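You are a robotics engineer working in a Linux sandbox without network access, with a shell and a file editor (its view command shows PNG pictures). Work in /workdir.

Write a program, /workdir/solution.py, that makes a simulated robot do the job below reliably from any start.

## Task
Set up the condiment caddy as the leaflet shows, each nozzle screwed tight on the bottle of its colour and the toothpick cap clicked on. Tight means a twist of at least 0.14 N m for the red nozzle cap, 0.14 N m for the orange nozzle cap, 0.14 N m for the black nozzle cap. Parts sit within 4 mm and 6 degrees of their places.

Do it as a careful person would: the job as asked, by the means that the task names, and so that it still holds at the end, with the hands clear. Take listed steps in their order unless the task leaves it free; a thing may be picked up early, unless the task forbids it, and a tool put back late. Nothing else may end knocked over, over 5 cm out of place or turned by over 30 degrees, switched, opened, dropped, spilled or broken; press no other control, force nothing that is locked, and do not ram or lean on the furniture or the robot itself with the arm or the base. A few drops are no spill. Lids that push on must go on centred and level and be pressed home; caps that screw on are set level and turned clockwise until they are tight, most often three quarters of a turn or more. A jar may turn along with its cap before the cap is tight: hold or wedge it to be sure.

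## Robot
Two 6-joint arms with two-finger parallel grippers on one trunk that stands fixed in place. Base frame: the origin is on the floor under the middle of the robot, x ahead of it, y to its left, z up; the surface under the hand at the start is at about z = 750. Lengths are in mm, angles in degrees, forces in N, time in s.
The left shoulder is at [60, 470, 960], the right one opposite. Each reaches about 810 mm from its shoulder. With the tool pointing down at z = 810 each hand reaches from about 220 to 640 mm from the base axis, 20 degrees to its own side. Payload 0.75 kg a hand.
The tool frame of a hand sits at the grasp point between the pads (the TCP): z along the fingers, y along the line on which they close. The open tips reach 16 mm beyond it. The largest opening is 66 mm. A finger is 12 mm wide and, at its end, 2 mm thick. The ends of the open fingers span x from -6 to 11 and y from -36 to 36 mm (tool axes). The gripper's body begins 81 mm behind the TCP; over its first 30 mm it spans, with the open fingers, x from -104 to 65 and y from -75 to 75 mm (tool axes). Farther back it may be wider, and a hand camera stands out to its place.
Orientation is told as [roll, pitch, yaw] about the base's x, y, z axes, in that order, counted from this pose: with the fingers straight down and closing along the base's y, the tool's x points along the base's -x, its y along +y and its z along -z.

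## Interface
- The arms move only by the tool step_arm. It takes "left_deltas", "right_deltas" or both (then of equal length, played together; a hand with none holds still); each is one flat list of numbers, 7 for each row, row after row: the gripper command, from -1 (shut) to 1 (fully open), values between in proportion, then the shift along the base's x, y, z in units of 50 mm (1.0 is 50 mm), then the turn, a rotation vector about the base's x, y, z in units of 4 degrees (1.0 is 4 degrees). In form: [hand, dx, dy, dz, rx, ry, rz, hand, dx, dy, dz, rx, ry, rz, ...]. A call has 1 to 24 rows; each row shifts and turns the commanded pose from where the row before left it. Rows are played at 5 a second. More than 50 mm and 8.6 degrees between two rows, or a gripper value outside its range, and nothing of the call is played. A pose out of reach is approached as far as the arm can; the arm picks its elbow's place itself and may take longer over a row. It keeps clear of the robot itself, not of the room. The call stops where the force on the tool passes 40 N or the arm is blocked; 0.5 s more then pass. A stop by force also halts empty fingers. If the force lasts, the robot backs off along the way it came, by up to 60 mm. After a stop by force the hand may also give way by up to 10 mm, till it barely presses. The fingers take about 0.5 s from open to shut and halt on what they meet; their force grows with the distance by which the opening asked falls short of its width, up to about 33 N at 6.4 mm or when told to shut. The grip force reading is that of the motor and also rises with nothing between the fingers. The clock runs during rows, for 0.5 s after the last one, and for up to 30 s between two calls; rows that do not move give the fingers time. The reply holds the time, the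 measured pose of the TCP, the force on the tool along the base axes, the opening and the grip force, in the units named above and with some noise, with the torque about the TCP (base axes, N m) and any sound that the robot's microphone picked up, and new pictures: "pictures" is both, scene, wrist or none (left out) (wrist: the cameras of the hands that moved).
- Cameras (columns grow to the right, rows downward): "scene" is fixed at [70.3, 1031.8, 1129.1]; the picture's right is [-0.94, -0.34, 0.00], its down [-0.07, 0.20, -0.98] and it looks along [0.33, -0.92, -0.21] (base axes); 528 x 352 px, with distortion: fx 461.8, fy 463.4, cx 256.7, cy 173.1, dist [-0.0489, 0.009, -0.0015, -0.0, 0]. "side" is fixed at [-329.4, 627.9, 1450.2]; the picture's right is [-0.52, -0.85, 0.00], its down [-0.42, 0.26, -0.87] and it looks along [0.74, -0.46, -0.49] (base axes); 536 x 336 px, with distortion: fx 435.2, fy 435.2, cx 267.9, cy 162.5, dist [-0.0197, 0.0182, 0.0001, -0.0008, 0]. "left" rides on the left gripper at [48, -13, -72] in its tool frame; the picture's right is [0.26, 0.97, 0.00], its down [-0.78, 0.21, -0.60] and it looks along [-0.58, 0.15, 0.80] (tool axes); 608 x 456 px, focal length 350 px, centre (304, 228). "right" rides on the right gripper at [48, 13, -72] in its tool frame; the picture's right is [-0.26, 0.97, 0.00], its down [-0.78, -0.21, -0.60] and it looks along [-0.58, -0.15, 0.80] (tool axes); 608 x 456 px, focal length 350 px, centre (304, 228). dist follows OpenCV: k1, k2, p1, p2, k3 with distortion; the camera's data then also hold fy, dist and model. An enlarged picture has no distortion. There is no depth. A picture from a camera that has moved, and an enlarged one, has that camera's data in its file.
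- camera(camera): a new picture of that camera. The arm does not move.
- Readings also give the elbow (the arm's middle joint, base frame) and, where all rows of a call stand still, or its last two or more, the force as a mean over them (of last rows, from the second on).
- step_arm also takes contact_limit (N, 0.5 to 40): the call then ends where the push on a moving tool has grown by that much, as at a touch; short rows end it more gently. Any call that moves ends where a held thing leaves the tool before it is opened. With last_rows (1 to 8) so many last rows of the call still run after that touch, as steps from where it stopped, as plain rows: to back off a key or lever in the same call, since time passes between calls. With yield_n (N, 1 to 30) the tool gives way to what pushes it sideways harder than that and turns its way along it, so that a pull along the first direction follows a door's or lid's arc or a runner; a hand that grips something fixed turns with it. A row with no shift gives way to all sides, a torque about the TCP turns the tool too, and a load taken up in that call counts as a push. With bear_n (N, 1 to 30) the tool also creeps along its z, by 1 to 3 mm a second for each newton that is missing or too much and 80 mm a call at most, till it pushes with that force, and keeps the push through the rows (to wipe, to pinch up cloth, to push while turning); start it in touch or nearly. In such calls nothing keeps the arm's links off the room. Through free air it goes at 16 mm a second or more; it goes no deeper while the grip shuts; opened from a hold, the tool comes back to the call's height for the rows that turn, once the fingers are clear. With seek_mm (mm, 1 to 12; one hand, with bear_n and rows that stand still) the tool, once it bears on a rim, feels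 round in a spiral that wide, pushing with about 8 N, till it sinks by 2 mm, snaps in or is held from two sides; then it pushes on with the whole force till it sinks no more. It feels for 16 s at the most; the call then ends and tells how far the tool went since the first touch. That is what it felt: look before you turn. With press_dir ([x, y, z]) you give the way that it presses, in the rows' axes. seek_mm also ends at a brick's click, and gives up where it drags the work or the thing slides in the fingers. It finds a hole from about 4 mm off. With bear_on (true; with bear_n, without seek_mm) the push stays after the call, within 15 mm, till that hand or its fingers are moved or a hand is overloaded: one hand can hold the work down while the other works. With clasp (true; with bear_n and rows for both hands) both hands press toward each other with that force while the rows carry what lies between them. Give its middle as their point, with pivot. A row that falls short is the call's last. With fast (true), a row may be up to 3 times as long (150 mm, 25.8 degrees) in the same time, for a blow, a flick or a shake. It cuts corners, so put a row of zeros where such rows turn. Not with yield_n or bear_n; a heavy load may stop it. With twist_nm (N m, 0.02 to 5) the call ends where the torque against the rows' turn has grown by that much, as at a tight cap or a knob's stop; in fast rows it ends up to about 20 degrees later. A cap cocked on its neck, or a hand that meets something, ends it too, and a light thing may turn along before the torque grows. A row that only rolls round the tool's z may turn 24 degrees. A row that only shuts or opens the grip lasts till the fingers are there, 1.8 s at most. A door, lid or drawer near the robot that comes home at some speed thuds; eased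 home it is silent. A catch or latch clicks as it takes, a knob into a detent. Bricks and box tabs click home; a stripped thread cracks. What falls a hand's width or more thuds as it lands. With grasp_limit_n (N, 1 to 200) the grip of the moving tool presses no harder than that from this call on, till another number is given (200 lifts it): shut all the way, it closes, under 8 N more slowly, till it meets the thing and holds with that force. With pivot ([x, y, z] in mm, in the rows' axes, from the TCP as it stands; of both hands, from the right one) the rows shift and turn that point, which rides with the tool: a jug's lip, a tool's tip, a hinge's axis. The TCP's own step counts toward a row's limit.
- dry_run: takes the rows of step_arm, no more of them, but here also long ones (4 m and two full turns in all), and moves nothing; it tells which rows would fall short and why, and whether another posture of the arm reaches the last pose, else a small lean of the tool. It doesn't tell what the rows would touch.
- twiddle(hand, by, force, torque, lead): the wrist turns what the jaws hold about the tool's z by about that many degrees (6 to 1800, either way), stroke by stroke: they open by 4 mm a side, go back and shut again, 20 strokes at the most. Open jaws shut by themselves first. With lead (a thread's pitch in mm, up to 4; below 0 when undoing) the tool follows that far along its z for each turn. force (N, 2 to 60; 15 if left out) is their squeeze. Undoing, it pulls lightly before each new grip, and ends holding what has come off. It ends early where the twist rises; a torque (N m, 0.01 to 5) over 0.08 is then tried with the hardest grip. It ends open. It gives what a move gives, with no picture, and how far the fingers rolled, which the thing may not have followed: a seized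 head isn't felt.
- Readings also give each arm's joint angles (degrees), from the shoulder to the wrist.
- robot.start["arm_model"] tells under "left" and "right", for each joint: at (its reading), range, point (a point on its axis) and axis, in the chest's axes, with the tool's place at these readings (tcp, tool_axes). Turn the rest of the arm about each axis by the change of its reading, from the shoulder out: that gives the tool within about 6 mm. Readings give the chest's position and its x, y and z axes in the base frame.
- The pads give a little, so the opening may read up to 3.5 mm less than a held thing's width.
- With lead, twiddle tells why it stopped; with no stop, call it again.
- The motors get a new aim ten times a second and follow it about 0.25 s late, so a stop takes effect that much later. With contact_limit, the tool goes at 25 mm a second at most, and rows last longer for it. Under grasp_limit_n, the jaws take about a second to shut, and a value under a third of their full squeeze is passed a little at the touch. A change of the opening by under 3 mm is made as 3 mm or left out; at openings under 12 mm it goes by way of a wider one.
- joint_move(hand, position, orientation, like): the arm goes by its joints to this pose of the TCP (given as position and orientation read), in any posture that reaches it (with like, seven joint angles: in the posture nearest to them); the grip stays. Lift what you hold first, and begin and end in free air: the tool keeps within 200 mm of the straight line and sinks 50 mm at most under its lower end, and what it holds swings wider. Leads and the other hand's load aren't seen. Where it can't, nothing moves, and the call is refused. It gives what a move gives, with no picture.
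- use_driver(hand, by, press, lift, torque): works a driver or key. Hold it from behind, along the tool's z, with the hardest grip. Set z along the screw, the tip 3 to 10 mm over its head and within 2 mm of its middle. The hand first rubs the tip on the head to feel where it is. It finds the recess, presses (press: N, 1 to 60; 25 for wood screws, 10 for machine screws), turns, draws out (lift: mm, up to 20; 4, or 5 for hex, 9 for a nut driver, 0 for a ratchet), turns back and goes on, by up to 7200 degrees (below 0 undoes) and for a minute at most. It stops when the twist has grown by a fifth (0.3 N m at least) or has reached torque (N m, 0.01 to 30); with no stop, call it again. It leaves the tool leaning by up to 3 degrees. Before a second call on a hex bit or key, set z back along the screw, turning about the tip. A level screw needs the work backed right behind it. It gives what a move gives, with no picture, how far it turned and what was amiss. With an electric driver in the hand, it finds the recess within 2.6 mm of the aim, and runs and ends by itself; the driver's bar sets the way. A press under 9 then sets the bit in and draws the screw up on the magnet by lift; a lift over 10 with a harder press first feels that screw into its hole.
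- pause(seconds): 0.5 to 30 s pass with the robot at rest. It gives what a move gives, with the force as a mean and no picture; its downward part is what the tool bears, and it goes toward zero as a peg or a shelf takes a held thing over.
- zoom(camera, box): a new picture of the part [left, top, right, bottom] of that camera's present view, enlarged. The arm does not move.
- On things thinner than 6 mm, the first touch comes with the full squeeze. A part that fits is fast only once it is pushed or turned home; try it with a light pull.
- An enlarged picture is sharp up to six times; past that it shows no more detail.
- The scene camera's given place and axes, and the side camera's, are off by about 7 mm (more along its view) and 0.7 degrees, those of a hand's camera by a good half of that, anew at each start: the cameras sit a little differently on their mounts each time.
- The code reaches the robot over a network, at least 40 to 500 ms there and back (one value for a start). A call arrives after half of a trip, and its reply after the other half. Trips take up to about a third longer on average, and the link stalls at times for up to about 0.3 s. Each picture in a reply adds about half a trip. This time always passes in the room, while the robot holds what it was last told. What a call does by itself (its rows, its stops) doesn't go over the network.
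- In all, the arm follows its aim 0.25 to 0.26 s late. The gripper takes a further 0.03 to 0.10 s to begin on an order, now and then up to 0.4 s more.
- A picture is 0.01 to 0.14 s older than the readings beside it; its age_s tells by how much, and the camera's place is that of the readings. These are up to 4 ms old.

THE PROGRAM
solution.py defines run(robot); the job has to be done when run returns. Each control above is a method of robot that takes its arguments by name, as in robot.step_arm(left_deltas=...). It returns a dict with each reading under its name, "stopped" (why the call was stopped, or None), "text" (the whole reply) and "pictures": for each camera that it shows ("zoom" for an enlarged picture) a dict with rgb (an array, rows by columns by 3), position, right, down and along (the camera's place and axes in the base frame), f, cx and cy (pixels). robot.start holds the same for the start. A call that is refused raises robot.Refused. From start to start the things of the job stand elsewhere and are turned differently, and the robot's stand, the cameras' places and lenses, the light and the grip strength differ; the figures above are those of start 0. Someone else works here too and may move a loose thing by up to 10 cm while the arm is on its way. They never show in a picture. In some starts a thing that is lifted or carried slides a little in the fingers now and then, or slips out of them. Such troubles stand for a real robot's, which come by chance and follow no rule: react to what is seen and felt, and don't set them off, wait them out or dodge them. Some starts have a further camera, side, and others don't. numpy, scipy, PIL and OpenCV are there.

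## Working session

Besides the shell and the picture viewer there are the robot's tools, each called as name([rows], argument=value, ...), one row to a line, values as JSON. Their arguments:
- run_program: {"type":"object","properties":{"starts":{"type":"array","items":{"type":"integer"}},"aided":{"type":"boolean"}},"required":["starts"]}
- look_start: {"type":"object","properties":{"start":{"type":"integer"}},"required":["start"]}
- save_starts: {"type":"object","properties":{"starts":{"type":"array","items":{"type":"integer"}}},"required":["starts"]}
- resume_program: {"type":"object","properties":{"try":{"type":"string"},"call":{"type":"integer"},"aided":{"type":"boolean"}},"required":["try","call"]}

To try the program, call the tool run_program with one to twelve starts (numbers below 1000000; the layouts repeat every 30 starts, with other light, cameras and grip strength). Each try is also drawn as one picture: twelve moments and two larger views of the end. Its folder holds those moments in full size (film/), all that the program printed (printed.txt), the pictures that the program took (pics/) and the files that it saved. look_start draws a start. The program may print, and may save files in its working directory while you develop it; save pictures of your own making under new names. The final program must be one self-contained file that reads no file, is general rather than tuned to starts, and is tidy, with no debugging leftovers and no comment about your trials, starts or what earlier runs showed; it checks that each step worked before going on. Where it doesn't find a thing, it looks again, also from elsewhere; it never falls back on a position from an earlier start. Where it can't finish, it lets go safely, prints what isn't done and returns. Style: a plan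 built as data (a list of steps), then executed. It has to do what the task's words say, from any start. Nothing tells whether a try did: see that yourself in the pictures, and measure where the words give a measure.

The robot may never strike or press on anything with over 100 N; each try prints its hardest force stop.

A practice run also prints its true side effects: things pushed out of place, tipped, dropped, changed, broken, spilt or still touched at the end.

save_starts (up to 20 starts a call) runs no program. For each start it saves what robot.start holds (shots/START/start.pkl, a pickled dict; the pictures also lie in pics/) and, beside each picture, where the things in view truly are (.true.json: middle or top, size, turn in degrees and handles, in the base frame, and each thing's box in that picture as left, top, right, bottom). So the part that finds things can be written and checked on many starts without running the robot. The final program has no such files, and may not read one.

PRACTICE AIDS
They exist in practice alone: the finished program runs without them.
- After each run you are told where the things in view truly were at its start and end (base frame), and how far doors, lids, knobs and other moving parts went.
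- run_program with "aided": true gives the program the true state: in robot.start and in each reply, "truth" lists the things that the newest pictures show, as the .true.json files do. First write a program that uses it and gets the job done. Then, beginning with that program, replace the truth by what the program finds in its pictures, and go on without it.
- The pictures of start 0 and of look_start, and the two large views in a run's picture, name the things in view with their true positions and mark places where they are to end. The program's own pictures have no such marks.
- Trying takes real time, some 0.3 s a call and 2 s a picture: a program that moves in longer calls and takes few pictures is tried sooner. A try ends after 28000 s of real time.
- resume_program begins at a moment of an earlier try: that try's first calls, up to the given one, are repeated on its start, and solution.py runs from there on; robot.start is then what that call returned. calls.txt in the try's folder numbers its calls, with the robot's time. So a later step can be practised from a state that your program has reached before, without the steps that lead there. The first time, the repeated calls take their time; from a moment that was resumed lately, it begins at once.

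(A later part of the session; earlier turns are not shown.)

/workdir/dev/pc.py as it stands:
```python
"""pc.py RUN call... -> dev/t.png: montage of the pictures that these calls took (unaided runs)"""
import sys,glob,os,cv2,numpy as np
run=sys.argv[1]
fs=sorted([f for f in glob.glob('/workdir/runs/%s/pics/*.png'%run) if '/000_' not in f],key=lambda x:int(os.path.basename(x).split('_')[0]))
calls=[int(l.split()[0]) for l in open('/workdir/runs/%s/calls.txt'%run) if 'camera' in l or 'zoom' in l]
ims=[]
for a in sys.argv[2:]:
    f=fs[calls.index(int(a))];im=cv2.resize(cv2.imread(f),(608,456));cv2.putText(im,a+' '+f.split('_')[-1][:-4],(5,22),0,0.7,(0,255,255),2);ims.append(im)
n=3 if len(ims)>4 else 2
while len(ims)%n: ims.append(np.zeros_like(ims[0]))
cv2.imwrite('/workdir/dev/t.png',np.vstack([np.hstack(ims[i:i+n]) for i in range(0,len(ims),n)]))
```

View /workdir/runs/043_start127/film.png

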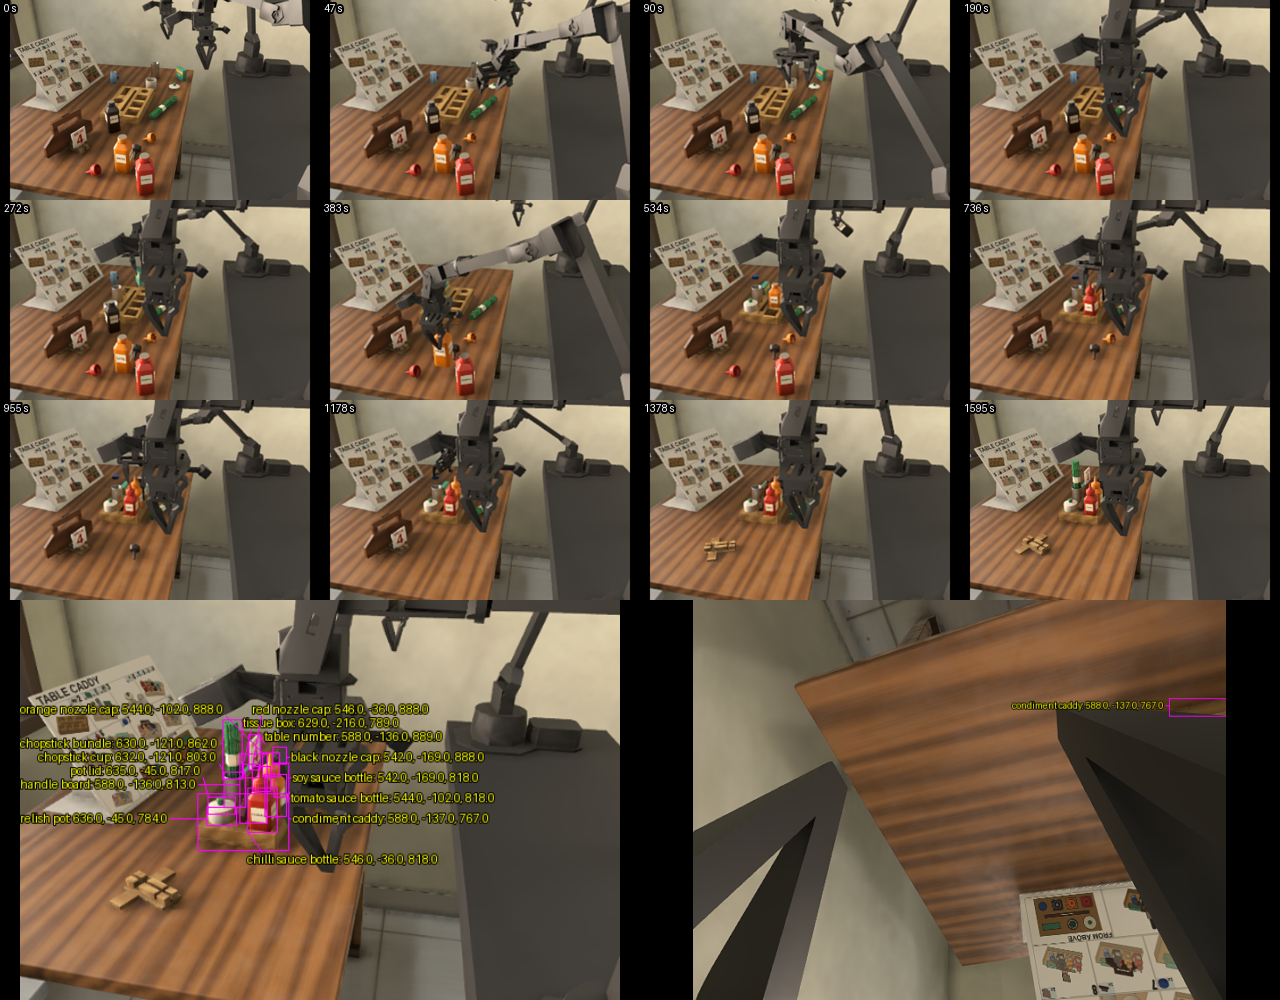

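```bash
cd /workdir && head -5 runs/043_start127/calls.txt | cut -c1-300; wc runs/043_start127/calls.txt; cat runs/043_start127/printed.txt; awk '{print}' runs/043_start127/calls.txt | cut -c1-60 | awk '{printf "%s | ", $0; if (NR%6==0) print ""}' | tr -s ' ' | head -130
```

```text
1 2.5 s step_arm
2 5.8 s step_arm
3 6.3 s camera
4 10.6 s step_arm
5 11.0 s camera
  745  2980 15300 runs/043_start127/calls.txt
Trouble: the right arm was stopped: stopped in row 2 (right hand): the force on the tool passed its limit at 40 N (the readings are from after the stop); the commanded pose is now the measured one.
Trouble: the right arm was stopped: stopped in row 7 (right hand): the force on the tool passed its limit at 40 N (the readings are from after the stop); the commanded pose is now the measured one.
The caddy is set up.
1 2.5 s step_arm | 2 5.8 s step_arm | 3 6.3 s camera | 4 10.6 s step_arm | 5 11.0 s camera | 6 14.9 s step_arm | 
7 15.3 s camera | 8 20.5 s step_arm | 9 21.0 s camera | 10 24.6 s step_arm | 11 25.0 s camera | 12 28.9 s step_arm | 
13 29.4 s camera | 14 33.4 s step_arm | 15 33.7 s camera | 16 38.9 s step_arm | 17 39.3 s camera | 18 42.9 s step_arm | 
19 47.3 s step_arm | 20 47.7 s camera | 21 51.8 s step_arm | 22 52.2 s camera | 23 56.3 s step_arm | 24 56.7 s camera | 
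25 60.2 s step_arm | 26 60.6 s camera | 27 64.4 s step_arm | 28 64.8 s camera | 29 68.6 s step_arm | 30 69.0 s camera | 
31 72.5 s step_arm | 32 72.9 s camera | 33 77.7 s step_arm | 34 78.0 s camera | 35 79.0 s camera | 36 83.0 s step_arm | 
37 83.4 s camera | 38 86.0 s step_arm | 39 86.4 s camera | 40 90.3 s step_arm | 41 90.7 s camera | 42 96.4 s step_arm | 
43 96.8 s camera | 44 99.7 s step_arm | 45 100.1 s camera | 46 103.7 s step_arm | 47 104.1 s camera | 48 105.9 s step_arm | 
49 106.3 s camera | 50 110.8 s step_arm | 51 111.2 s camera | 52 115.5 s step_arm | 53 115.9 s camera | 54 119.4 s step_arm | 
55 119.8 s camera | 56 123.7 s step_arm | 57 124.0 s camera | 58 127.3 s step_arm | 59 127.7 s camera | 60 132.4 s step_arm | 
61 132.8 s camera | 62 164.6 s step_arm | 63 169.2 s step_arm | 64 169.7 s camera | 65 173.6 s step_arm | 66 174.0 s camera | 
67 177.0 s step_arm | 68 182.1 s step_arm | 69 182.6 s camera | 70 190.4 s step_arm | 71 190.8 s camera | 72 193.8 s step_arm | 
73 194.2 s camera | 74 196.2 s step_arm | 75 197.9 s step_arm | 76 200.1 s step_arm | 77 200.4 s camera | 78 205.6 s step_arm | 
79 207.7 s step_arm | 80 208.1 s camera | 81 209.9 s step_arm | 82 211.4 s step_arm | 83 213.1 s step_arm | 84 213.5 s camera | 
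85 215.1 s step_arm | 86 216.3 s step_arm | 87 218.4 s step_arm | 88 218.8 s camera | 89 223.0 s step_arm | 90 223.4 s camera | 
91 226.4 s step_arm | 92 226.7 s camera | 93 228.9 s step_arm | 94 230.7 s step_arm | 95 232.8 s step_arm | 96 233.2 s camera | 
97 237.8 s step_arm | 98 239.6 s step_arm | 99 240.0 s camera | 100 241.9 s step_arm | 101 243.4 s step_arm | 102 245.1 s step_arm | 
103 245.5 s camera | 104 247.1 s step_arm | 105 248.3 s step_arm | 106 250.4 s step_arm | 107 250.8 s camera | 108 256.0 s step_arm | 
109 256.4 s camera | 110 259.3 s step_arm | 111 259.7 s camera | 112 261.9 s step_arm | 113 263.7 s step_arm | 114 265.8 s step_arm | 
115 266.1 s camera | 116 272.1 s step_arm | 117 275.1 s step_arm | 118 277.0 s step_arm | 119 277.4 s camera | 120 279.2 s step_arm | 
121 280.9 s step_arm | 122 285.0 s step_arm | 123 289.1 s step_arm | 124 290.9 s step_arm | 125 295.0 s step_arm | 126 299.3 s step_arm | 
127 299.6 s camera | 128 303.3 s step_arm | 129 308.5 s step_arm | 130 308.9 s camera | 131 309.5 s zoom | 132 311.8 s step_arm | 
133 313.4 s step_arm | 134 315.1 s step_arm | 135 319.2 s step_arm | 136 319.5 s camera | 137 320.2 s zoom | 138 321.8 s step_arm | 
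139 323.2 s step_arm | 140 325.3 s step_arm | 141 325.7 s camera | 142 326.3 s zoom | 143 330.7 s step_arm | 144 335.7 s step_arm | 
145 336.0 s camera | 146 338.8 s step_arm | 147 339.3 s camera | 148 341.4 s step_arm | 149 342.6 s step_arm | 150 344.7 s step_arm | 
151 345.1 s camera | 152 351.2 s step_arm | 153 352.5 s step_arm | 154 354.4 s step_arm | 155 354.8 s camera | 156 356.6 s step_arm | 
157 358.3 s step_arm | 158 358.7 s camera | 159 360.3 s step_arm | 160 362.0 s step_arm | 161 364.2 s step_arm | 162 364.6 s camera | 
163 370.2 s step_arm | 164 373.4 s step_arm | 165 373.8 s camera | 166 376.5 s step_arm | 167 376.9 s camera | 168 379.0 s step_arm | 
169 380.8 s step_arm | 170 383.1 s step_arm | 171 383.5 s camera | 172 388.1 s step_arm | 173 390.0 s step_arm | 174 390.4 s camera | 
175 393.0 s step_arm | 176 394.3 s step_arm | 177 395.6 s step_arm | 178 397.7 s step_arm | 179 398.1 s camera | 180 402.0 s step_arm | 
181 406.1 s step_arm | 182 406.5 s camera | 183 409.3 s step_arm | 184 409.7 s camera | 185 411.8 s step_arm | 186 414.3 s step_arm | 
187 416.1 s step_arm | 188 418.2 s step_arm | 189 418.6 s camera | 190 422.1 s step_arm | 191 424.4 s step_arm | 192 424.8 s camera | 
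193 426.7 s step_arm | 194 428.2 s step_arm | 195 429.9 s step_arm | 196 430.3 s camera | 197 431.9 s step_arm | 198 433.3 s step_arm | 
199 435.5 s step_arm | 200 435.9 s camera | 201 440.5 s step_arm | 202 440.9 s camera | 203 443.8 s step_arm | 204 444.2 s camera | 
205 446.3 s step_arm | 206 448.1 s step_arm | 207 450.4 s step_arm | 208 450.8 s camera | 209 455.1 s step_arm | 210 457.2 s step_arm | 
211 457.7 s camera | 212 459.4 s step_arm | 213 461.1 s step_arm | 214 465.2 s step_arm | 215 467.1 s step_arm | 216 467.5 s camera | 
217 469.1 s step_arm | 218 470.8 s step_arm | 219 472.9 s step_arm | 220 473.3 s camera | 221 477.7 s step_arm | 222 478.1 s camera | 
223 480.9 s step_arm | 224 481.3 s camera | 225 483.4 s step_arm | 226 486.1 s step_arm | 227 488.0 s step_arm | 228 490.6 s step_arm | 
229 491.0 s camera | 230 492.8 s step_arm | 231 493.9 s step_arm | 232 496.2 s step_arm | 233 497.3 s step_arm | 234 503.4 s step_arm | 
235 509.1 s step_arm | 236 511.6 s step_arm | 237 512.0 s camera | 238 517.3 s step_arm | 239 517.7 s camera | 240 520.9 s step_arm | 
241 521.3 s camera | 242 524.6 s step_arm | 243 525.0 s camera | 244 529.5 s step_arm | 245 529.9 s camera | 246 534.4 s step_arm | 
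247 539.3 s step_arm | 248 541.2 s step_arm | 249 541.6 s camera | 250 543.3 s step_arm | 251 545.1 s step_arm | 252 546.8 s step_arm | 
253 547.2 s camera | 254 548.7 s step_arm | 255 550.0 s step_arm | 256 552.1 s step_arm | 257 552.5 s camera | 258 557.0 s step_arm | 
259 561.3 s step_arm | 260 561.7 s camera | 261 564.3 s step_arm | 262 564.7 s camera | 263 566.8 s step_arm | 264 568.6 s step_arm | 
265 570.5 s step_arm | 266 570.9 s camera | 267 576.9 s step_arm | 268 579.4 s step_arm | 269 581.7 s step_arm | 270 582.0 s camera | 
271 583.9 s step_arm | 272 585.8 s step_arm | 273 588.1 s step_arm | 274 588.5 s camera | 275 590.0 s step_arm | 276 591.3 s step_arm | 
277 593.6 s step_arm | 278 594.0 s camera | 279 605.9 s step_arm | 280 606.4 s camera | 281 609.5 s step_arm | 282 610.0 s camera | 
283 612.0 s step_arm | 284 613.8 s step_arm | 285 616.1 s step_arm | 286 616.4 s camera | 287 622.0 s step_arm | 288 624.3 s step_arm | 
289 624.7 s camera | 290 627.0 s step_arm | 291 628.3 s step_arm | 292 629.6 s step_arm | 293 631.7 s step_arm | 294 632.1 s camera | 
295 636.3 s step_arm | 296 636.6 s camera | 297 639.6 s step_arm | 298 640.0 s camera | 299 641.9 s step_arm | 300 643.7 s step_arm | 
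301 645.7 s step_arm | 302 646.1 s camera | 303 652.2 s step_arm | 304 653.5 s step_arm | 305 655.5 s step_arm | 306 655.9 s camera | 
307 657.8 s step_arm | 308 659.5 s step_arm | 309 660.6 s step_arm | 310 662.0 s step_arm | 311 664.1 s step_arm | 312 664.5 s camera | 
313 669.4 s step_arm | 314 673.3 s step_arm | 315 673.6 s camera | 316 676.6 s step_arm | 317 677.0 s camera | 318 679.1 s step_arm | 
319 681.6 s step_arm | 320 685.1 s step_arm | 321 685.5 s camera | 322 687.2 s step_arm | 323 689.7 s step_arm | 324 692.2 s step_arm | 
325 694.0 s step_arm | 326 697.6 s step_arm | 327 699.8 s step_arm | 328 703.3 s step_arm | 329 703.7 s camera | 330 705.4 s step_arm | 
331 706.7 s step_arm | 332 711.0 s step_arm | 333 712.7 s step_arm | 334 716.2 s step_arm | 335 716.7 s camera | 336 718.7 s step_arm | 
337 720.0 s step_arm | 338 723.5 s step_arm | 339 725.2 s step_arm | 340 728.7 s step_arm | 341 729.1 s camera | 342 730.6 s step_arm | 
343 733.1 s step_arm | 344 735.6 s step_arm | 345 737.4 s step_arm | 346 741.7 s step_arm | 347 743.8 s step_arm | 348 747.4 s step_arm | 
349 747.7 s camera | 350 749.3 s step_arm | 351 751.1 s step_arm | 352 755.4 s step_arm | 353 757.6 s step_arm | 354 761.1 s step_arm | 
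355 761.5 s camera | 356 763.0 s step_arm | 357 764.9 s step_arm | 358 769.2 s step_arm | 359 771.3 s step_arm | 360 774.9 s step_arm | 
361 775.3 s camera | 362 777.3 s step_arm | 363 779.3 s step_arm | 364 783.2 s step_arm | 365 785.4 s step_arm | 366 788.6 s step_arm | 
367 789.0 s camera | 368 790.6 s step_arm | 369 791.8 s step_arm | 370 793.2 s step_arm | 371 793.7 s camera | 372 795.0 s step_arm | 
373 796.3 s step_arm | 374 798.5 s step_arm | 375 798.9 s camera | 376 809.1 s step_arm | 377 814.9 s step_arm | 378 817.6 s step_arm | 
379 818.0 s camera | 380 820.8 s step_arm | 381 821.2 s camera | 382 823.3 s step_arm | 383 826.0 s step_arm | 384 828.9 s step_arm | 
385 830.7 s step_arm | 386 833.0 s step_arm | 387 833.4 s camera | 388 840.2 s step_arm | 389 841.3 s step_arm | 390 843.2 s step_arm | 
391 843.6 s camera | 392 846.0 s step_arm | 393 847.0 s step_arm | 394 848.2 s step_arm | 395 850.3 s step_arm | 396 850.8 s camera | 
397 856.5 s step_arm | 398 860.7 s step_arm | 399 861.1 s camera | 400 863.8 s step_arm | 401 864.2 s camera | 402 866.3 s step_arm | 
403 868.8 s step_arm | 404 871.4 s step_arm | 405 873.2 s step_arm | 406 875.3 s step_arm | 407 875.7 s camera | 408 879.5 s step_arm | 
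409 881.5 s step_arm | 410 881.9 s camera | 411 883.9 s step_arm | 412 885.5 s step_arm | 413 886.9 s step_arm | 414 888.1 s step_arm | 
415 890.3 s step_arm | 416 890.7 s camera | 417 894.5 s step_arm | 418 894.8 s camera | 419 897.8 s step_arm | 420 898.2 s camera | 
421 900.2 s step_arm | 422 902.7 s step_arm | 423 907.2 s step_arm | 424 907.6 s camera | 425 909.4 s step_arm | 426 911.3 s step_arm | 
427 916.6 s step_arm | 428 918.7 s step_arm | 429 923.2 s step_arm | 430 923.6 s camera | 431 925.1 s step_arm | 432 926.9 s step_arm | 
433 931.4 s step_arm | 434 933.5 s step_arm | 435 938.0 s step_arm | 436 938.4 s camera | 437 940.0 s step_arm | 438 941.3 s step_arm | 
439 946.6 s step_arm | 440 948.7 s step_arm | 441 953.2 s step_arm | 442 953.7 s camera | 443 955.4 s step_arm | 444 957.2 s step_arm | 
445 961.7 s step_arm | 446 963.4 s step_arm | 447 967.9 s step_arm | 448 968.3 s camera | 449 969.9 s step_arm | 450 971.2 s step_arm | 
451 976.0 s step_arm | 452 977.1 s step_arm | 453 980.2 s step_arm | 454 980.6 s camera | 455 982.4 s step_arm | 456 984.2 s step_arm | 
457 986.1 s step_arm | 458 986.5 s camera | 459 988.2 s step_arm | 460 988.6 s camera | 461 989.9 s step_arm | 462 991.3 s step_arm | 
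463 993.4 s step_arm | 464 993.8 s camera | 465 998.8 s step_arm | 466 1003.2 s step_arm | 467 1003.6 s camera | 468 1006.3 s step_arm | 
469 1006.7 s camera | 470 1008.8 s step_arm | 471 1010.7 s step_arm | 472 1012.8 s step_arm | 473 1013.2 s camera | 474 1020.0 s step_arm | 
475 1021.1 s step_arm | 476 1023.2 s step_arm | 477 1023.6 s camera | 478 1025.9 s step_arm | 479 1027.1 s step_arm | 480 1028.4 s step_arm | 
481 1030.5 s step_arm | 482 1030.9 s camera | 483 1035.2 s step_arm | 484 1039.5 s step_arm | 485 1039.9 s camera | 486 1042.6 s step_arm | 
487 1043.0 s camera | 488 1045.2 s step_arm | 489 1047.0 s step_arm | 490 1049.1 s step_arm | 491 1049.5 s camera | 492 1054.4 s step_arm | 
493 1056.5 s step_arm | 494 1056.8 s camera | 495 1058.6 s step_arm | 496 1060.3 s step_arm | 497 1061.6 s step_arm | 498 1062.9 s step_arm | 
499 1065.2 s step_arm | 500 1065.6 s camera | 501 1069.4 s step_arm | 502 1069.8 s camera | 503 1072.7 s step_arm | 504 1073.1 s camera | 
505 1075.3 s step_arm | 506 1079.8 s step_arm | 507 1080.2 s camera | 508 1082.0 s step_arm | 509 1083.3 s step_arm | 510 1087.8 s step_arm | 
511 1089.9 s step_arm | 512 1094.4 s step_arm | 513 1094.8 s camera | 514 1096.5 s step_arm | 515 1098.3 s step_arm | 516 1102.8 s step_arm | 
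517 1104.1 s step_arm | 518 1108.7 s step_arm | 519 1109.1 s camera | 520 1110.7 s step_arm | 521 1112.5 s step_arm | 522 1117.0 s step_arm | 
523 1118.5 s step_arm | 524 1123.0 s step_arm | 525 1123.4 s camera | 526 1125.0 s step_arm | 527 1126.8 s step_arm | 528 1131.6 s step_arm | 
529 1133.0 s step_arm | 530 1137.5 s step_arm | 531 1137.9 s camera | 532 1139.7 s step_arm | 533 1142.4 s step_arm | 534 1145.3 s step_arm | 
535 1147.1 s step_arm | 536 1150.4 s step_arm | 537 1151.7 s step_arm | 538 1154.9 s step_arm | 539 1155.3 s camera | 540 1157.1 s step_arm | 
541 1159.8 s step_arm | 542 1161.6 s step_arm | 543 1163.0 s step_arm | 544 1163.4 s camera | 545 1164.7 s step_arm | 546 1165.8 s step_arm | 
547 1168.2 s step_arm | 548 1168.6 s camera | 549 1174.5 s step_arm | 550 1174.9 s camera | 551 1177.6 s step_arm | 552 1178.0 s camera | 
553 1180.1 s step_arm | 554 1182.6 s step_arm | 555 1184.4 s step_arm | 556 1186.7 s step_arm | 557 1187.0 s camera | 558 1192.0 s step_arm | 
559 1194.2 s step_arm | 560 1194.7 s camera | 561 1196.5 s step_arm | 562 1199.4 s step_arm | 563 1201.1 s step_arm | 564 1201.5 s camera | 
565 1203.7 s step_arm | 566 1205.1 s step_arm | 567 1206.4 s step_arm | 568 1208.5 s step_arm | 569 1208.9 s camera | 570 1212.6 s step_arm | 
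571 1216.3 s step_arm | 572 1216.9 s camera | 573 1219.7 s step_arm | 574 1220.1 s camera | 575 1222.3 s step_arm | 576 1224.8 s step_arm | 
577 1226.6 s step_arm | 578 1230.5 s step_arm | 579 1231.6 s step_arm | 580 1232.9 s step_arm | 581 1235.0 s step_arm | 582 1235.4 s camera | 
583 1241.4 s step_arm | 584 1241.8 s camera | 585 1244.7 s step_arm | 586 1245.1 s camera | 587 1247.5 s step_arm | 588 1250.3 s step_arm | 
589 1251.5 s step_arm | 590 1253.8 s step_arm | 591 1254.2 s camera | 592 1260.6 s step_arm | 593 1263.5 s step_arm | 594 1268.9 s step_arm | 
595 1269.3 s camera | 596 1269.9 s zoom | 597 1275.1 s step_arm | 598 1275.5 s camera | 599 1278.4 s step_arm | 600 1278.8 s camera | 
601 1280.8 s step_arm | 602 1282.1 s step_arm | 603 1283.2 s step_arm | 604 1284.5 s step_arm | 605 1286.6 s step_arm | 606 1290.2 s step_arm | 
607 1290.6 s camera | 608 1297.5 s step_arm | 609 1300.2 s step_arm | 610 1302.3 s step_arm | 611 1308.1 s step_arm | 612 1308.5 s camera | 
613 1309.0 s zoom | 614 1311.0 s step_arm | 615 1312.8 s step_arm | 616 1316.9 s step_arm | 617 1318.8 s step_arm | 618 1319.2 s camera | 
619 1319.7 s zoom | 620 1321.4 s step_arm | 621 1322.7 s step_arm | 622 1324.8 s step_arm | 623 1325.2 s camera | 624 1325.7 s zoom | 
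625 1330.4 s step_arm | 626 1333.5 s step_arm | 627 1333.8 s camera | 628 1336.5 s step_arm | 629 1336.9 s camera | 630 1339.0 s step_arm | 
631 1341.5 s step_arm | 632 1342.8 s step_arm | 633 1345.1 s step_arm | 634 1345.5 s camera | 635 1351.7 s step_arm | 636 1356.2 s step_arm | 
637 1356.6 s camera | 638 1357.2 s zoom | 639 1363.2 s step_arm | 640 1363.6 s camera | 641 1366.5 s step_arm | 642 1366.9 s camera | 
643 1369.1 s step_arm | 644 1370.5 s step_arm | 645 1371.5 s step_arm | 646 1372.8 s step_arm | 647 1374.9 s step_arm | 648 1378.2 s step_arm | 
649 1378.6 s camera | 650 1383.6 s step_arm | 651 1385.7 s step_arm | 652 1391.0 s step_arm | 653 1391.4 s camera | 654 1392.0 s zoom | 
655 1394.2 s step_arm | 656 1395.9 s step_arm | 657 1400.0 s step_arm | 658 1404.0 s step_arm | 659 1408.1 s step_arm | 660 1408.5 s camera | 
661 1409.1 s zoom | 662 1411.6 s step_arm | 663 1412.0 s camera | 664 1412.6 s zoom | 665 1414.5 s step_arm | 666 1417.2 s step_arm | 
667 1419.5 s step_arm | 668 1422.4 s step_arm | 669 1424.1 s step_arm | 670 1425.6 s step_arm | 671 1426.0 s camera | 672 1426.5 s zoom | 
673 1428.2 s step_arm | 674 1429.2 s step_arm | 675 1431.3 s step_arm | 676 1431.7 s camera | 677 1432.2 s zoom | 678 1438.4 s step_arm | 
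679 1444.2 s step_arm | 680 1445.5 s step_arm | 681 1445.9 s camera | 682 1448.8 s step_arm | 683 1449.3 s camera | 684 1451.4 s step_arm | 
685 1453.9 s step_arm | 686 1456.3 s step_arm | 687 1458.9 s step_arm | 688 1460.7 s step_arm | 689 1462.8 s step_arm | 690 1463.2 s camera | 
691 1470.0 s step_arm | 692 1472.7 s step_arm | 693 1474.6 s step_arm | 694 1479.4 s step_arm | 695 1479.8 s camera | 696 1480.4 s zoom | 
697 1484.8 s step_arm | 698 1486.6 s step_arm | 699 1490.1 s step_arm | 700 1490.5 s camera | 701 1491.1 s zoom | 702 1494.8 s step_arm | 
703 1497.5 s step_arm | 704 1499.8 s step_arm | 705 1502.7 s step_arm | 706 1504.0 s step_arm | 707 1505.3 s step_arm | 708 1507.4 s step_arm | 
709 1511.3 s step_arm | 710 1514.1 s step_arm | 711 1514.5 s camera | 712 1518.5 s step_arm | 713 1518.9 s camera | 714 1522.7 s step_arm | 
715 1527.0 s step_arm | 716 1528.3 s step_arm | 717 1528.7 s camera | 718 1532.4 s step_arm | 719 1532.8 s camera | 720 1537.4 s step_arm | 
721 1541.3 s step_arm | 722 1541.6 s camera | 723 1544.4 s step_arm | 724 1544.8 s camera | 725 1547.0 s step_arm | 726 1548.3 s step_arm | 
727 1552.4 s step_arm | 728 1553.5 s step_arm | 729 1554.8 s step_arm | 730 1556.9 s step_arm | 731 1557.3 s camera | 732 1561.4 s step_arm | 
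733 1561.8 s camera | 734 1565.5 s step_arm | 735 1565.9 s camera | 736 1570.4 s step_arm | 737 1570.8 s camera | 738 1574.7 s step_arm | 
739 1579.7 s step_arm | 740 1580.1 s camera | 741 1585.0 s step_arm | 742 1585.4 s camera | 743 1588.7 s step_arm | 744 1589.1 s camera | 
745 1595.1 s step_arm | 
```

```bash
cd /workdir && cat src/90_job.py; cat src/85_fasten.py
```

```text
# ---------------------------------------------------------------- the job

PLAN = [  # the leaflet's steps; the things of one step may come in any order
    ("back row", ["pot", "cup", "tissue box"]),
    ("lid on the pot", ["lid"]),
    ("front row", ["red bottle", "orange bottle", "black bottle", "jar"]),
    ("nozzles screwed on", ["red nozzle", "orange nozzle", "black nozzle"]),
    ("cap clicked on", ["jar cap"]),
    ("handle in its slot", ["handle"]),
    ("table number in the handle", ["card"]),
    ("chopsticks in the cup", ["chopstick bundle"]),
    ("empty rack left where it stood", ["rack"])]


def withdraw(rig, arm):
    """Opens an empty hand and takes it up and away."""
    arm.load = None
    if arm.grip < arm.opening + 3:
        rig.open(arm, arm.opening + 14)
    for way in (-STANDOFF * arm.tool()[:3, 2], 60 * UP):
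        T = shifted(arm.tool(arm.aim), way)
        if T[2, 3] < TABLE + 260 and straight(arm, arm.tool(arm.aim), T) and rig.glide(arm, T):
            return


def carry_on(rig, arm):
    """Takes what a hand holds to its seat, to the other hand, or to the table for a new grasp."""
    way = insist(plan_onward, rig, arm)
    if way is None:
        return put_away(rig, arm)
    _, kind, stance = way
    {"seat": seat, "table": put, "hands": hand_over}[kind](rig, arm.load, stance)


def recover(rig, trouble, bumped):
    """Gets ready to go on after something went wrong."""
    rig.unknown = NOT_YET_SEEN if rig.table is None else []
    for arm in rig.arms:
        arm.push = np.zeros(6)
        if arm.load is None or not arm.holds(arm.grasp.width):
            withdraw(rig, arm)
    if isinstance(trouble, Lost) and not rig.holder(trouble.thing):
        rig.forget(trouble.thing)
    if bumped:
        take_stock(rig)


def done(thing):
    if thing.shape is RACK:
        return thing.taken_from is None or (
            thing.pose is not None and distance(thing, thing.pose, thing.taken_from) < 25)
    return thing.seated and thing.due and (thing.fastened or not thing.sink)


def advance(rig, thing):
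    """Makes the next move toward having a thing in its seat, and fast there."""
    arm = rig.holder(thing)
    lost = [other for other in (*thing.bases, thing) if other.pose is None]
    laden = [other for other in rig.arms if other.load not in (None, thing)]
    if laden:
        put_away(rig, laden[0])
    elif lost:
        locate(rig, lost[0])
    elif thing.shape is RACK:
        slide(rig, thing, [thing.taken_from])
    elif not thing.due:
        advance(rig, thing.base)
    elif thing.seated:
        (screw if thing.shape is NOZZLE else click)(rig, thing)
    elif arm is None:
        fetch(rig, thing)
    else:
        carry_on(rig, arm)


def persist(rig, action, finished, patience=6, most=25):
    """Repeats an action until it has had its effect, recovering from whatever goes wrong in between."""
    trouble, bumps, allowed = None, rig.bumps, rig.bumps + 3
    for _ in range(most):
        try:
            if trouble:
                bumped, bumps = rig.bumps > bumps, rig.bumps
                recover(rig, trouble, bumped)
            if finished() or patience == 0 or rig.bumps >= allowed:
                return
            trouble = None
            action()
        except Exception as latest:
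            print(f"Trouble: {latest}.")
            trouble, patience = latest, max(patience - 1, 0)
            rig.troubles += 1


def free_hands(rig):
    for arm in rig.arms:
        persist(rig, lambda: put_away(rig, arm), lambda: arm.load is None, 2)


def inspect(rig, things):
    """Looks over the caddy for whether the uppermost of these things still are in their seats."""
    things = [thing for thing in things if thing.seated and rig.riders(thing) == [thing]]
    views = views_around(rig, np.vstack([thing.dots(15) for thing in things]), 3, (280, 380)) if things else []
    for thing in things:
        if thing.pose is not None and thing.base.pose is not None:
            try:
                confirm(rig, views, thing)
            except Lost as lost:
                rig.forget(lost.thing)


def carry_out(rig, things):
    """Does one of the leaflet's steps."""
    things = [thing for thing in things if not done(thing)]
    if len(things) > 1 and all(thing.base.pose is not None and thing.pose is not None for thing in things):
        things = best_order(rig, things)
    for thing in things:
        if thing.due:
            persist(rig, lambda: advance(rig, thing), lambda: done(thing))
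            free_hands(rig)


def draw_out(rig, thing):
    """Makes the next move toward having a thing in an open place on the table."""
    if rig.holder(thing):
        return put_away(rig, rig.holder(thing))
    if thing.pose is None:
        return locate(rig, thing)
    stance = insist(plan_pick, rig, thing)
    if stance is None:
        return slide(rig, thing, nearer_places(rig, thing))
    take(rig, thing, stance)


def make_ready(rig, parts):
    """Draws out, while there still is room, any thing that the filled caddy would hem in."""
    for k, thing in enumerate(parts):
        def clear():
            return thing.pose is not None and not rig.holder(thing) and not hemmed_in(rig, thing, parts[:k])

        if thing.pose is not None:
            persist(rig, lambda: draw_out(rig, thing), clear, 4, 8)
            free_hands(rig)


def run(robot):
    rig = Rig(robot)
    steps = [(name, [rig.things[thing] for thing in things]) for name, things in PLAN]
    parts = [thing for _, things in steps for thing in things]
    persist(rig, lambda: look_round(rig), lambda: rig.table is not None, 3)
    for _ in range(3 if rig.table is not None else 0):
        make_ready(rig, [thing for thing in parts if not thing.seated])
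        for _, things in steps:
            carry_out(rig, things)
        with contextlib.suppress(Trouble):
            inspect(rig, parts)
        if all(map(done, parts)) or rig.troubles > 15:
            break
    for arm in rig.arms:
        with contextlib.suppress(Trouble):
            park(rig, arm)
    undone = [f"Not done: {name} ({thing.name})."
              for name, things in steps for thing in things if not done(thing)]
    print("\n".join(undone) or "The caddy is set up.")
# ---------------------------------------------------------------- pressing home and screwing tight

PITCH, THREAD = 4.0, 540  # mm for each turn, and degrees until a nozzle is down
SQUEEZE = 19  # N: fingers that grip no harder slip on a tight nozzle before its thread suffers
TIGHT = 0.18  # N m
PLAY = 4.5 * DEG  # how far a bottle can turn in its pocket


def press_home(rig, arm, point, forces):
    """Presses straight down, harder and harder, with a point on the tool; tells whether it clicked."""
    arm.aim, snaps = arm.q, rig.snaps
    for newtons in forces:
        arm.bear(point, newtons)
        if rig.play(arm, [arm.aim], 25, 2) or rig.snaps > snaps:
            break
    return rig.snaps > snaps


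def sight_cap(rig, views, cap):
    """Looks at a cap on its neck; returns its pose as these views show it."""
    base = sight_standing(rig, views, cap.base)
    T = sight(rig, views, cap, freedom(0.8, 1.5, 1.2 * DEG))
    if T is None:
        return cap.pose
    rig.move(cap, cap.base.pose @ inverse(base) @ T)
    return T


def click(rig, cap):
    """Presses a cap that lies on its jar home with the fingertips."""
    top = cap.shape.high * UP
    pokes = [Grasp(pose(tool_axes(0, tilt * DEG), top) @ pose(p=(-PAD, 0, -TIP)), top, 0)
             for tilt in range(-60, 61, 10)]
    found = stances(rig, cap, cap.pose, itertools.product(rig.arms, pokes), 10, (0,))
    if not found:
        raise Trouble(f"no way is found to press the {cap.name}")
    stance = min(found.values(), key=lambda stance: stance.cost)
    park(rig, rig.other(stance.arm))
    stance.arm.grip = 0
    if close_in(rig, stance.arm, cap, stance.pose, stance.grasp.tool, sight_cap) is not None:
        clicked = press_home(rig, stance.arm, (PAD, 0, TIP), (10, 16, 22, 27, 32))
        let_go(rig, stance.arm, 20)
        confirm(rig, [rig.snap(stance.arm)], cap)
        cap.fastened = cap.seated and (clicked or misfit(cap, cap.base.pose, cap.pose)[1] < -cap.sink / 2)


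def askew(bottle):
    return wrap(heading(bottle.pose[:3, 0]) - heading(bottle.goal[:3, 0]), bottle.period)


def square_up(rig, arm, bottle):
    """Turns a bottle that has followed its nozzle back to stand square in its pocket."""
    rig.move(bottle, bottle.pose @ pose(rz(-PLAY - askew(bottle))))
    for _ in range(3):
        sight_standing(rig, [rig.snap(arm)], bottle)
        if abs(askew(bottle)) < 2.5 * DEG:
            return
        back = rz(np.clip(-0.75 * askew(bottle), -PLAY, PLAY))
        rig.glide(arm, turned(arm.tool(arm.aim), back, bottle.middle), 35, 1)
        rig.move(bottle, bottle.pose @ pose(back))


def screw(rig, nozzle):
    """Turns a nozzle clockwise, stroke by stroke, until it is down and resists."""
    _, arm, tools = plan_strokes(rig, nozzle)
    if arm is None:
        raise Trouble(f"no way is found to turn the {nozzle.name}")
    planned, opening = nozzle.goal[:3, 3] - 3 * UP, nozzle.grips[0].width + 13

    def arc(T, steps, lead=0.0):
        path = [arm.joints(shifted(tool, T[:3, 3] - planned - k * lead * UP), True)
                for k, tool in enumerate(tools[:steps + 1])]
        if any(q is None for q in path):
            raise Trouble(f"the {arm.name} arm cannot reach")
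        return path

    park(rig, rig.other(arm))
    arm.grip, most = opening, len(tools) - 1
    T = close_in(rig, arm, nozzle, np.eye(4), shifted(tools[-1], nozzle.pose[:3, 3] - planned), sight_cap)
    if T is None:
        return
    arm.learn(0.6)
    T, steps, firm = nozzle.pose, most, 0
    for _ in range(THREAD // (10 * most) + 7):
        if rig.play(arm, arc(T, steps)[::-1], 100, 2):
            raise Trouble(f"the {arm.name} hand was stopped at the {nozzle.name}")
        arm.learn(0.8)
        T = sight_cap(rig, [rig.snap(arm)], nozzle)
        rig.settle(arm, arm.tool(arc(T, 0)[0]), -8 * tools[0][:3, 2], 1.6, tries=2)
        rig.open(arm, 0, grasp_limit_n=SQUEEZE)
        if not arm.holds(nozzle.grips[0].width):
            raise Lost(nozzle)
        left, before = THREAD - nozzle.turned, arm.tool()
        steps = int(np.clip(round(left / 10 + 2.5), 3, most))
        lead = PITCH / 360 * np.clip(left / steps, 0, 10)
        arm.bear((PAD, 0, 0), 2.5)
        resisted = rig.play(arm, arc(T, steps, lead)[1:], 100, 2, twist_nm=TIGHT)
        turn = -rotvec(arm.tool()[:3, :3] @ before[:3, :3].T)[2] / DEG
        nozzle.turned, steps = nozzle.turned + turn, int(np.clip(round(turn / 10), 0, most))
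        arm.push = np.zeros(6)
        T = shifted(T, -lead * steps * UP)
        rig.move(nozzle, shifted(nozzle.pose, -lead * steps * UP))
        firm += nozzle.turned > THREAD + (-15 if resisted else 10)
        if (firm > 1 and resisted) or firm > 2:
            square_up(rig, arm, nozzle.base)
            break
        rig.open(arm, opening)
    let_go(rig, arm, opening)
    sight_cap(rig, [rig.snap(arm)], nozzle)
    down = -misfit(nozzle, nozzle.base.pose, nozzle.pose)[1] / nozzle.sink
    if down < 0.6:
        nozzle.turned = THREAD * max(0, down)
        raise Trouble(f"the {nozzle.name} has not gone down")
    nozzle.fastened = abs(askew(nozzle.base)) < PLAY
```

```bash
cd /workdir/dev && python pc.py 043_start127 695 700 711 713 717 719 722 724 731 && ls ../runs/043_start127/film
```

```text
00_0s.png
01_47s.png
02_90s.png
03_190s.png
04_272s.png
05_383s.png
06_534s.png
07_736s.png
08_955s.png
09_1178s.png
10_1378s.png
11_1595s.png
```

View /workdir/dev/t.png

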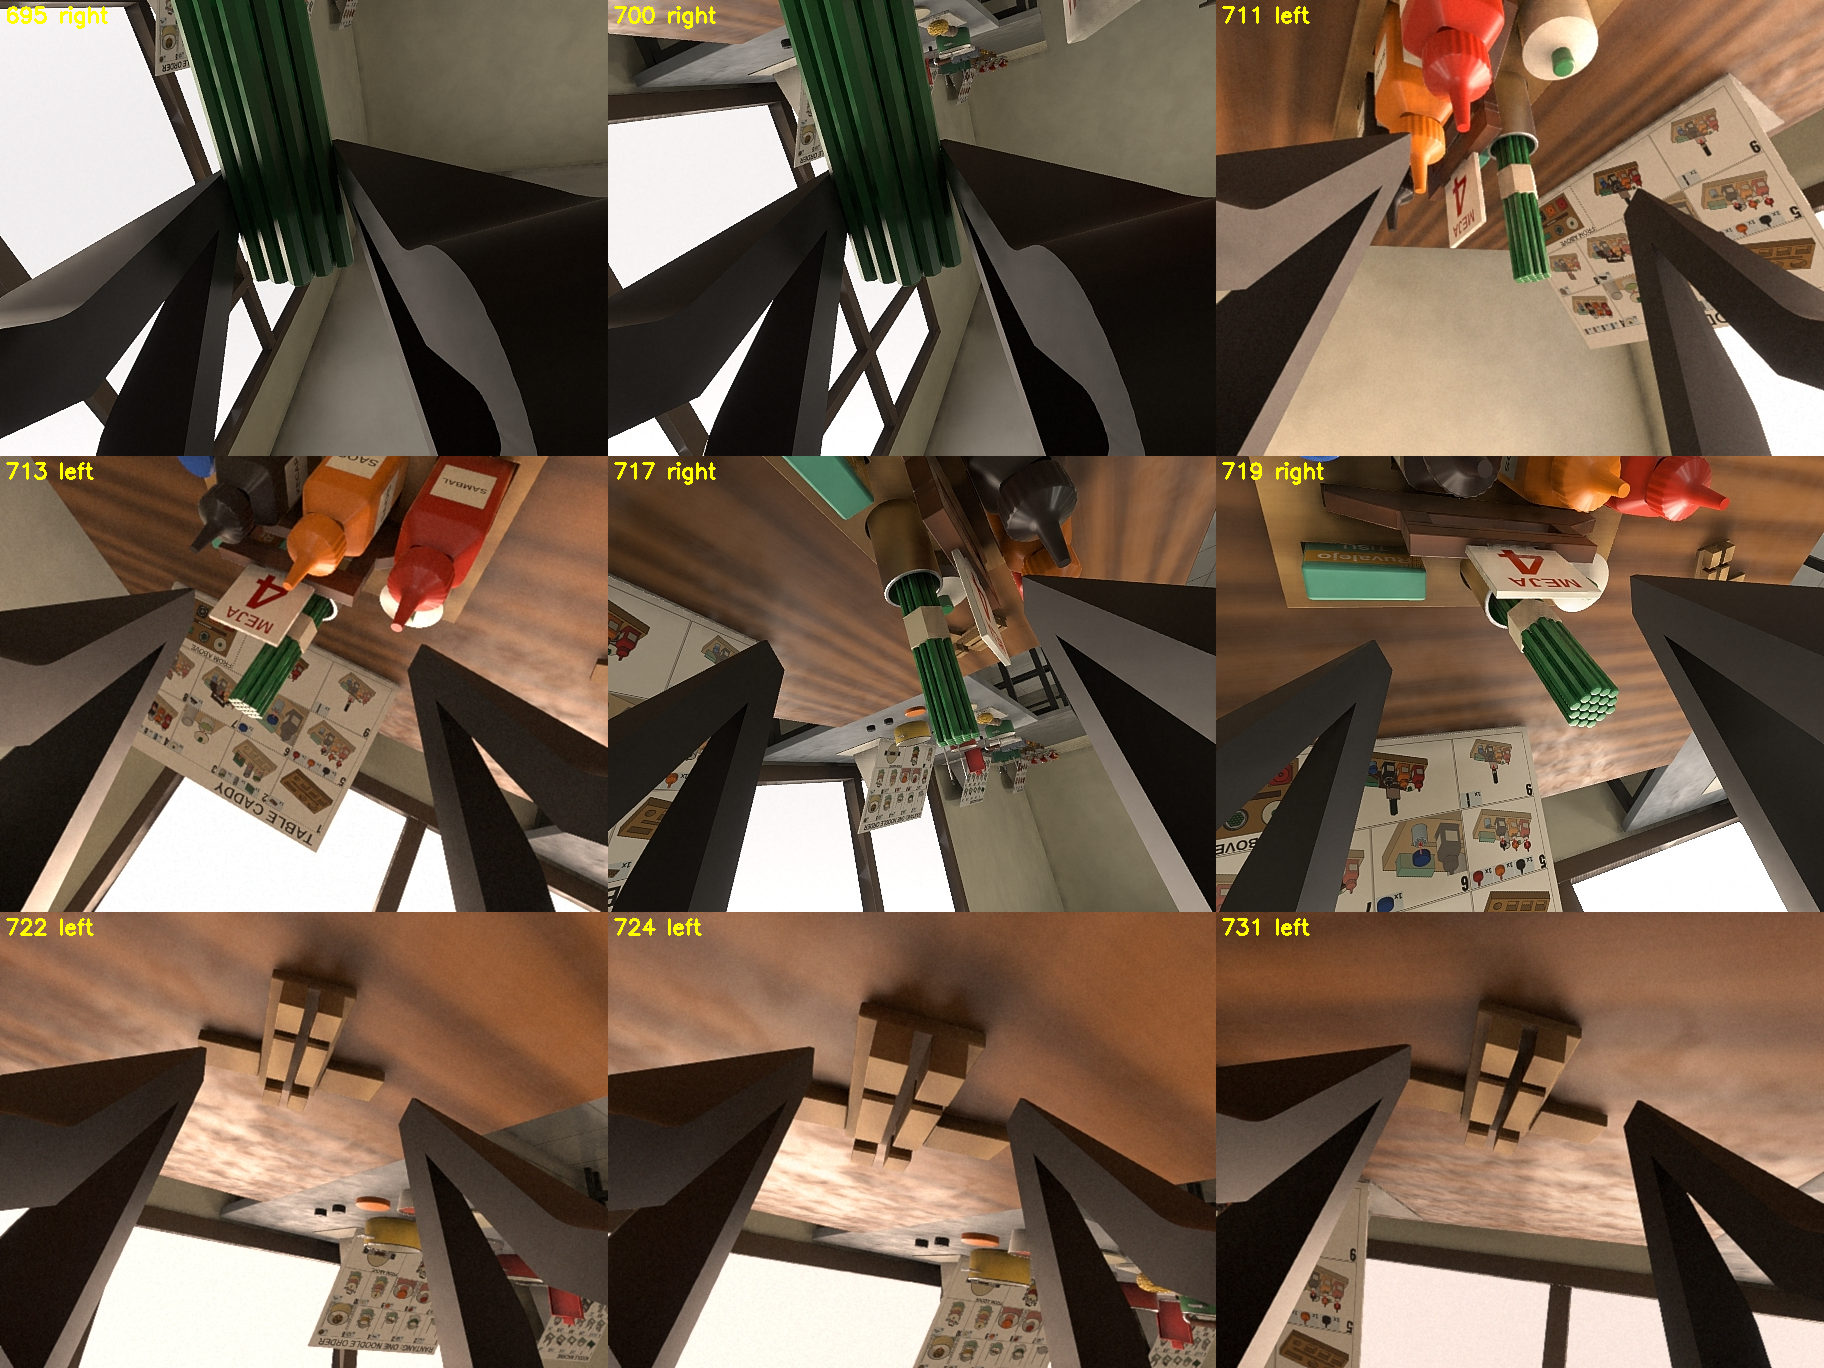

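```bash
cd /workdir/dev && python pc.py 043_start127 222 224 229 237 239 241 243 245 249 && grep -n "def play" -A48 ../src/50_motion.py; grep -n "def take_stock" -A22 ../src/*.py | cut -d- -f3-
```

```text
175:    def play(self, arm, path, speed=200.0, rest=0, **options):
176-        return self.send(arm, self.paced(arm, arm.command, path, speed, rest), **options)
177-
178-    def open(self, arm, width, **options):
179-        arm.grip = float(np.clip(width, 0, WIDEST))
180-        self.send(arm, [arm.command], **options)
181-
182-    def gap(self, arm, q, obstacles, opening=None, load=None, hold=None):
183-        """The least free space around an arm and what it holds."""
184-        centres, radii = arm.balls(q, arm.opening if opening is None else opening)
185-        if load is not None:
186-            skin = apply(arm.tool(q) @ hold, load.shape.skin)
187-            centres, radii = np.vstack([centres, skin]), np.r_[radii, np.zeros(len(skin))]
188-        return obstacles.gaps(centres, radii).min()
189-
190-    def route(self, arm, goal, level=True):
191-        """A clear way to joint angles, over the table: direct, or by postures tried at random."""
192-        obstacles, start = self.obstacles(arm), arm.aim
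193-        hold = arm.hold if arm.load is not None else None
194-
195-        def gap(q):
196-            return self.gap(arm, q, obstacles, max(arm.opening, arm.grip), arm.load, hold)
197-
198-        def inside(q):
199-            """How far the hand is from the robot's body, or its load from the table's edge."""
200-            if hold is None:
201-                return arm.tool(q)[0, 3] - NEAREST
202-            return self.inside_table(apply(arm.tool(q) @ hold, [arm.load.shape.middle]))[0] - 45
203-
204-        ends = [(arm.tool(q)[:3, 3], gap(q)) for q in (start, goal)]
205-        outermost = min(0, inside(start), inside(goal)) - 10
206-
207-        def leg(a, b, margin):
208-            path = between(arm, a, b, hold if level else None)
209-            for k in RANDOM.permutation(len(path or [])):
210-                here = arm.tool(path[k])[:3, 3]
211-                needed = min([margin] + [room - 2 + 0.15 * norm(here - end) for end, room in ends])
212-                if inside(path[k]) < outermost * (22 / margin) ** 2 or gap(path[k]) < needed:
213-                    return None
214-            return path
215-
216-        def wander(q, reach, stray):
217-            T = arm.tool(q)
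218-            inward = unit((arm.shoulder - T[:3, 3]) * (1 - UP))
219-            shift = RANDOM.uniform(0.2, 1) * UP + RANDOM.uniform() ** 2 * inward + RANDOM.normal(0, stray, 3)
220-            turn = RANDOM.normal(0, stray, 3) * (UP + 0.4 * (1 - UP) * (hold is None))
221-            return arm.joints(shifted(turned(T, rot(turn), T[:3, 3]), reach * shift))
222-
223-        def shortened(path, margin):
../src/65_search.py:223:def take_stock(rig):
    """Looks over the table for whether the loose things still are where they were."""
    views = []
    survey(rig, views, 4)
    for thing in rig.things.values():
        if thing.grips and thing.pose is not None and not thing.seated and not rig.holder(thing):
            if clearest(views, thing, thing.pose, rig.placed([thing]), 1) and best_supported(
                    rig, views, thing, [thing.pose])[0] < SURE / 2:
                rig.forget(thing)
                locate(rig, thing)
```

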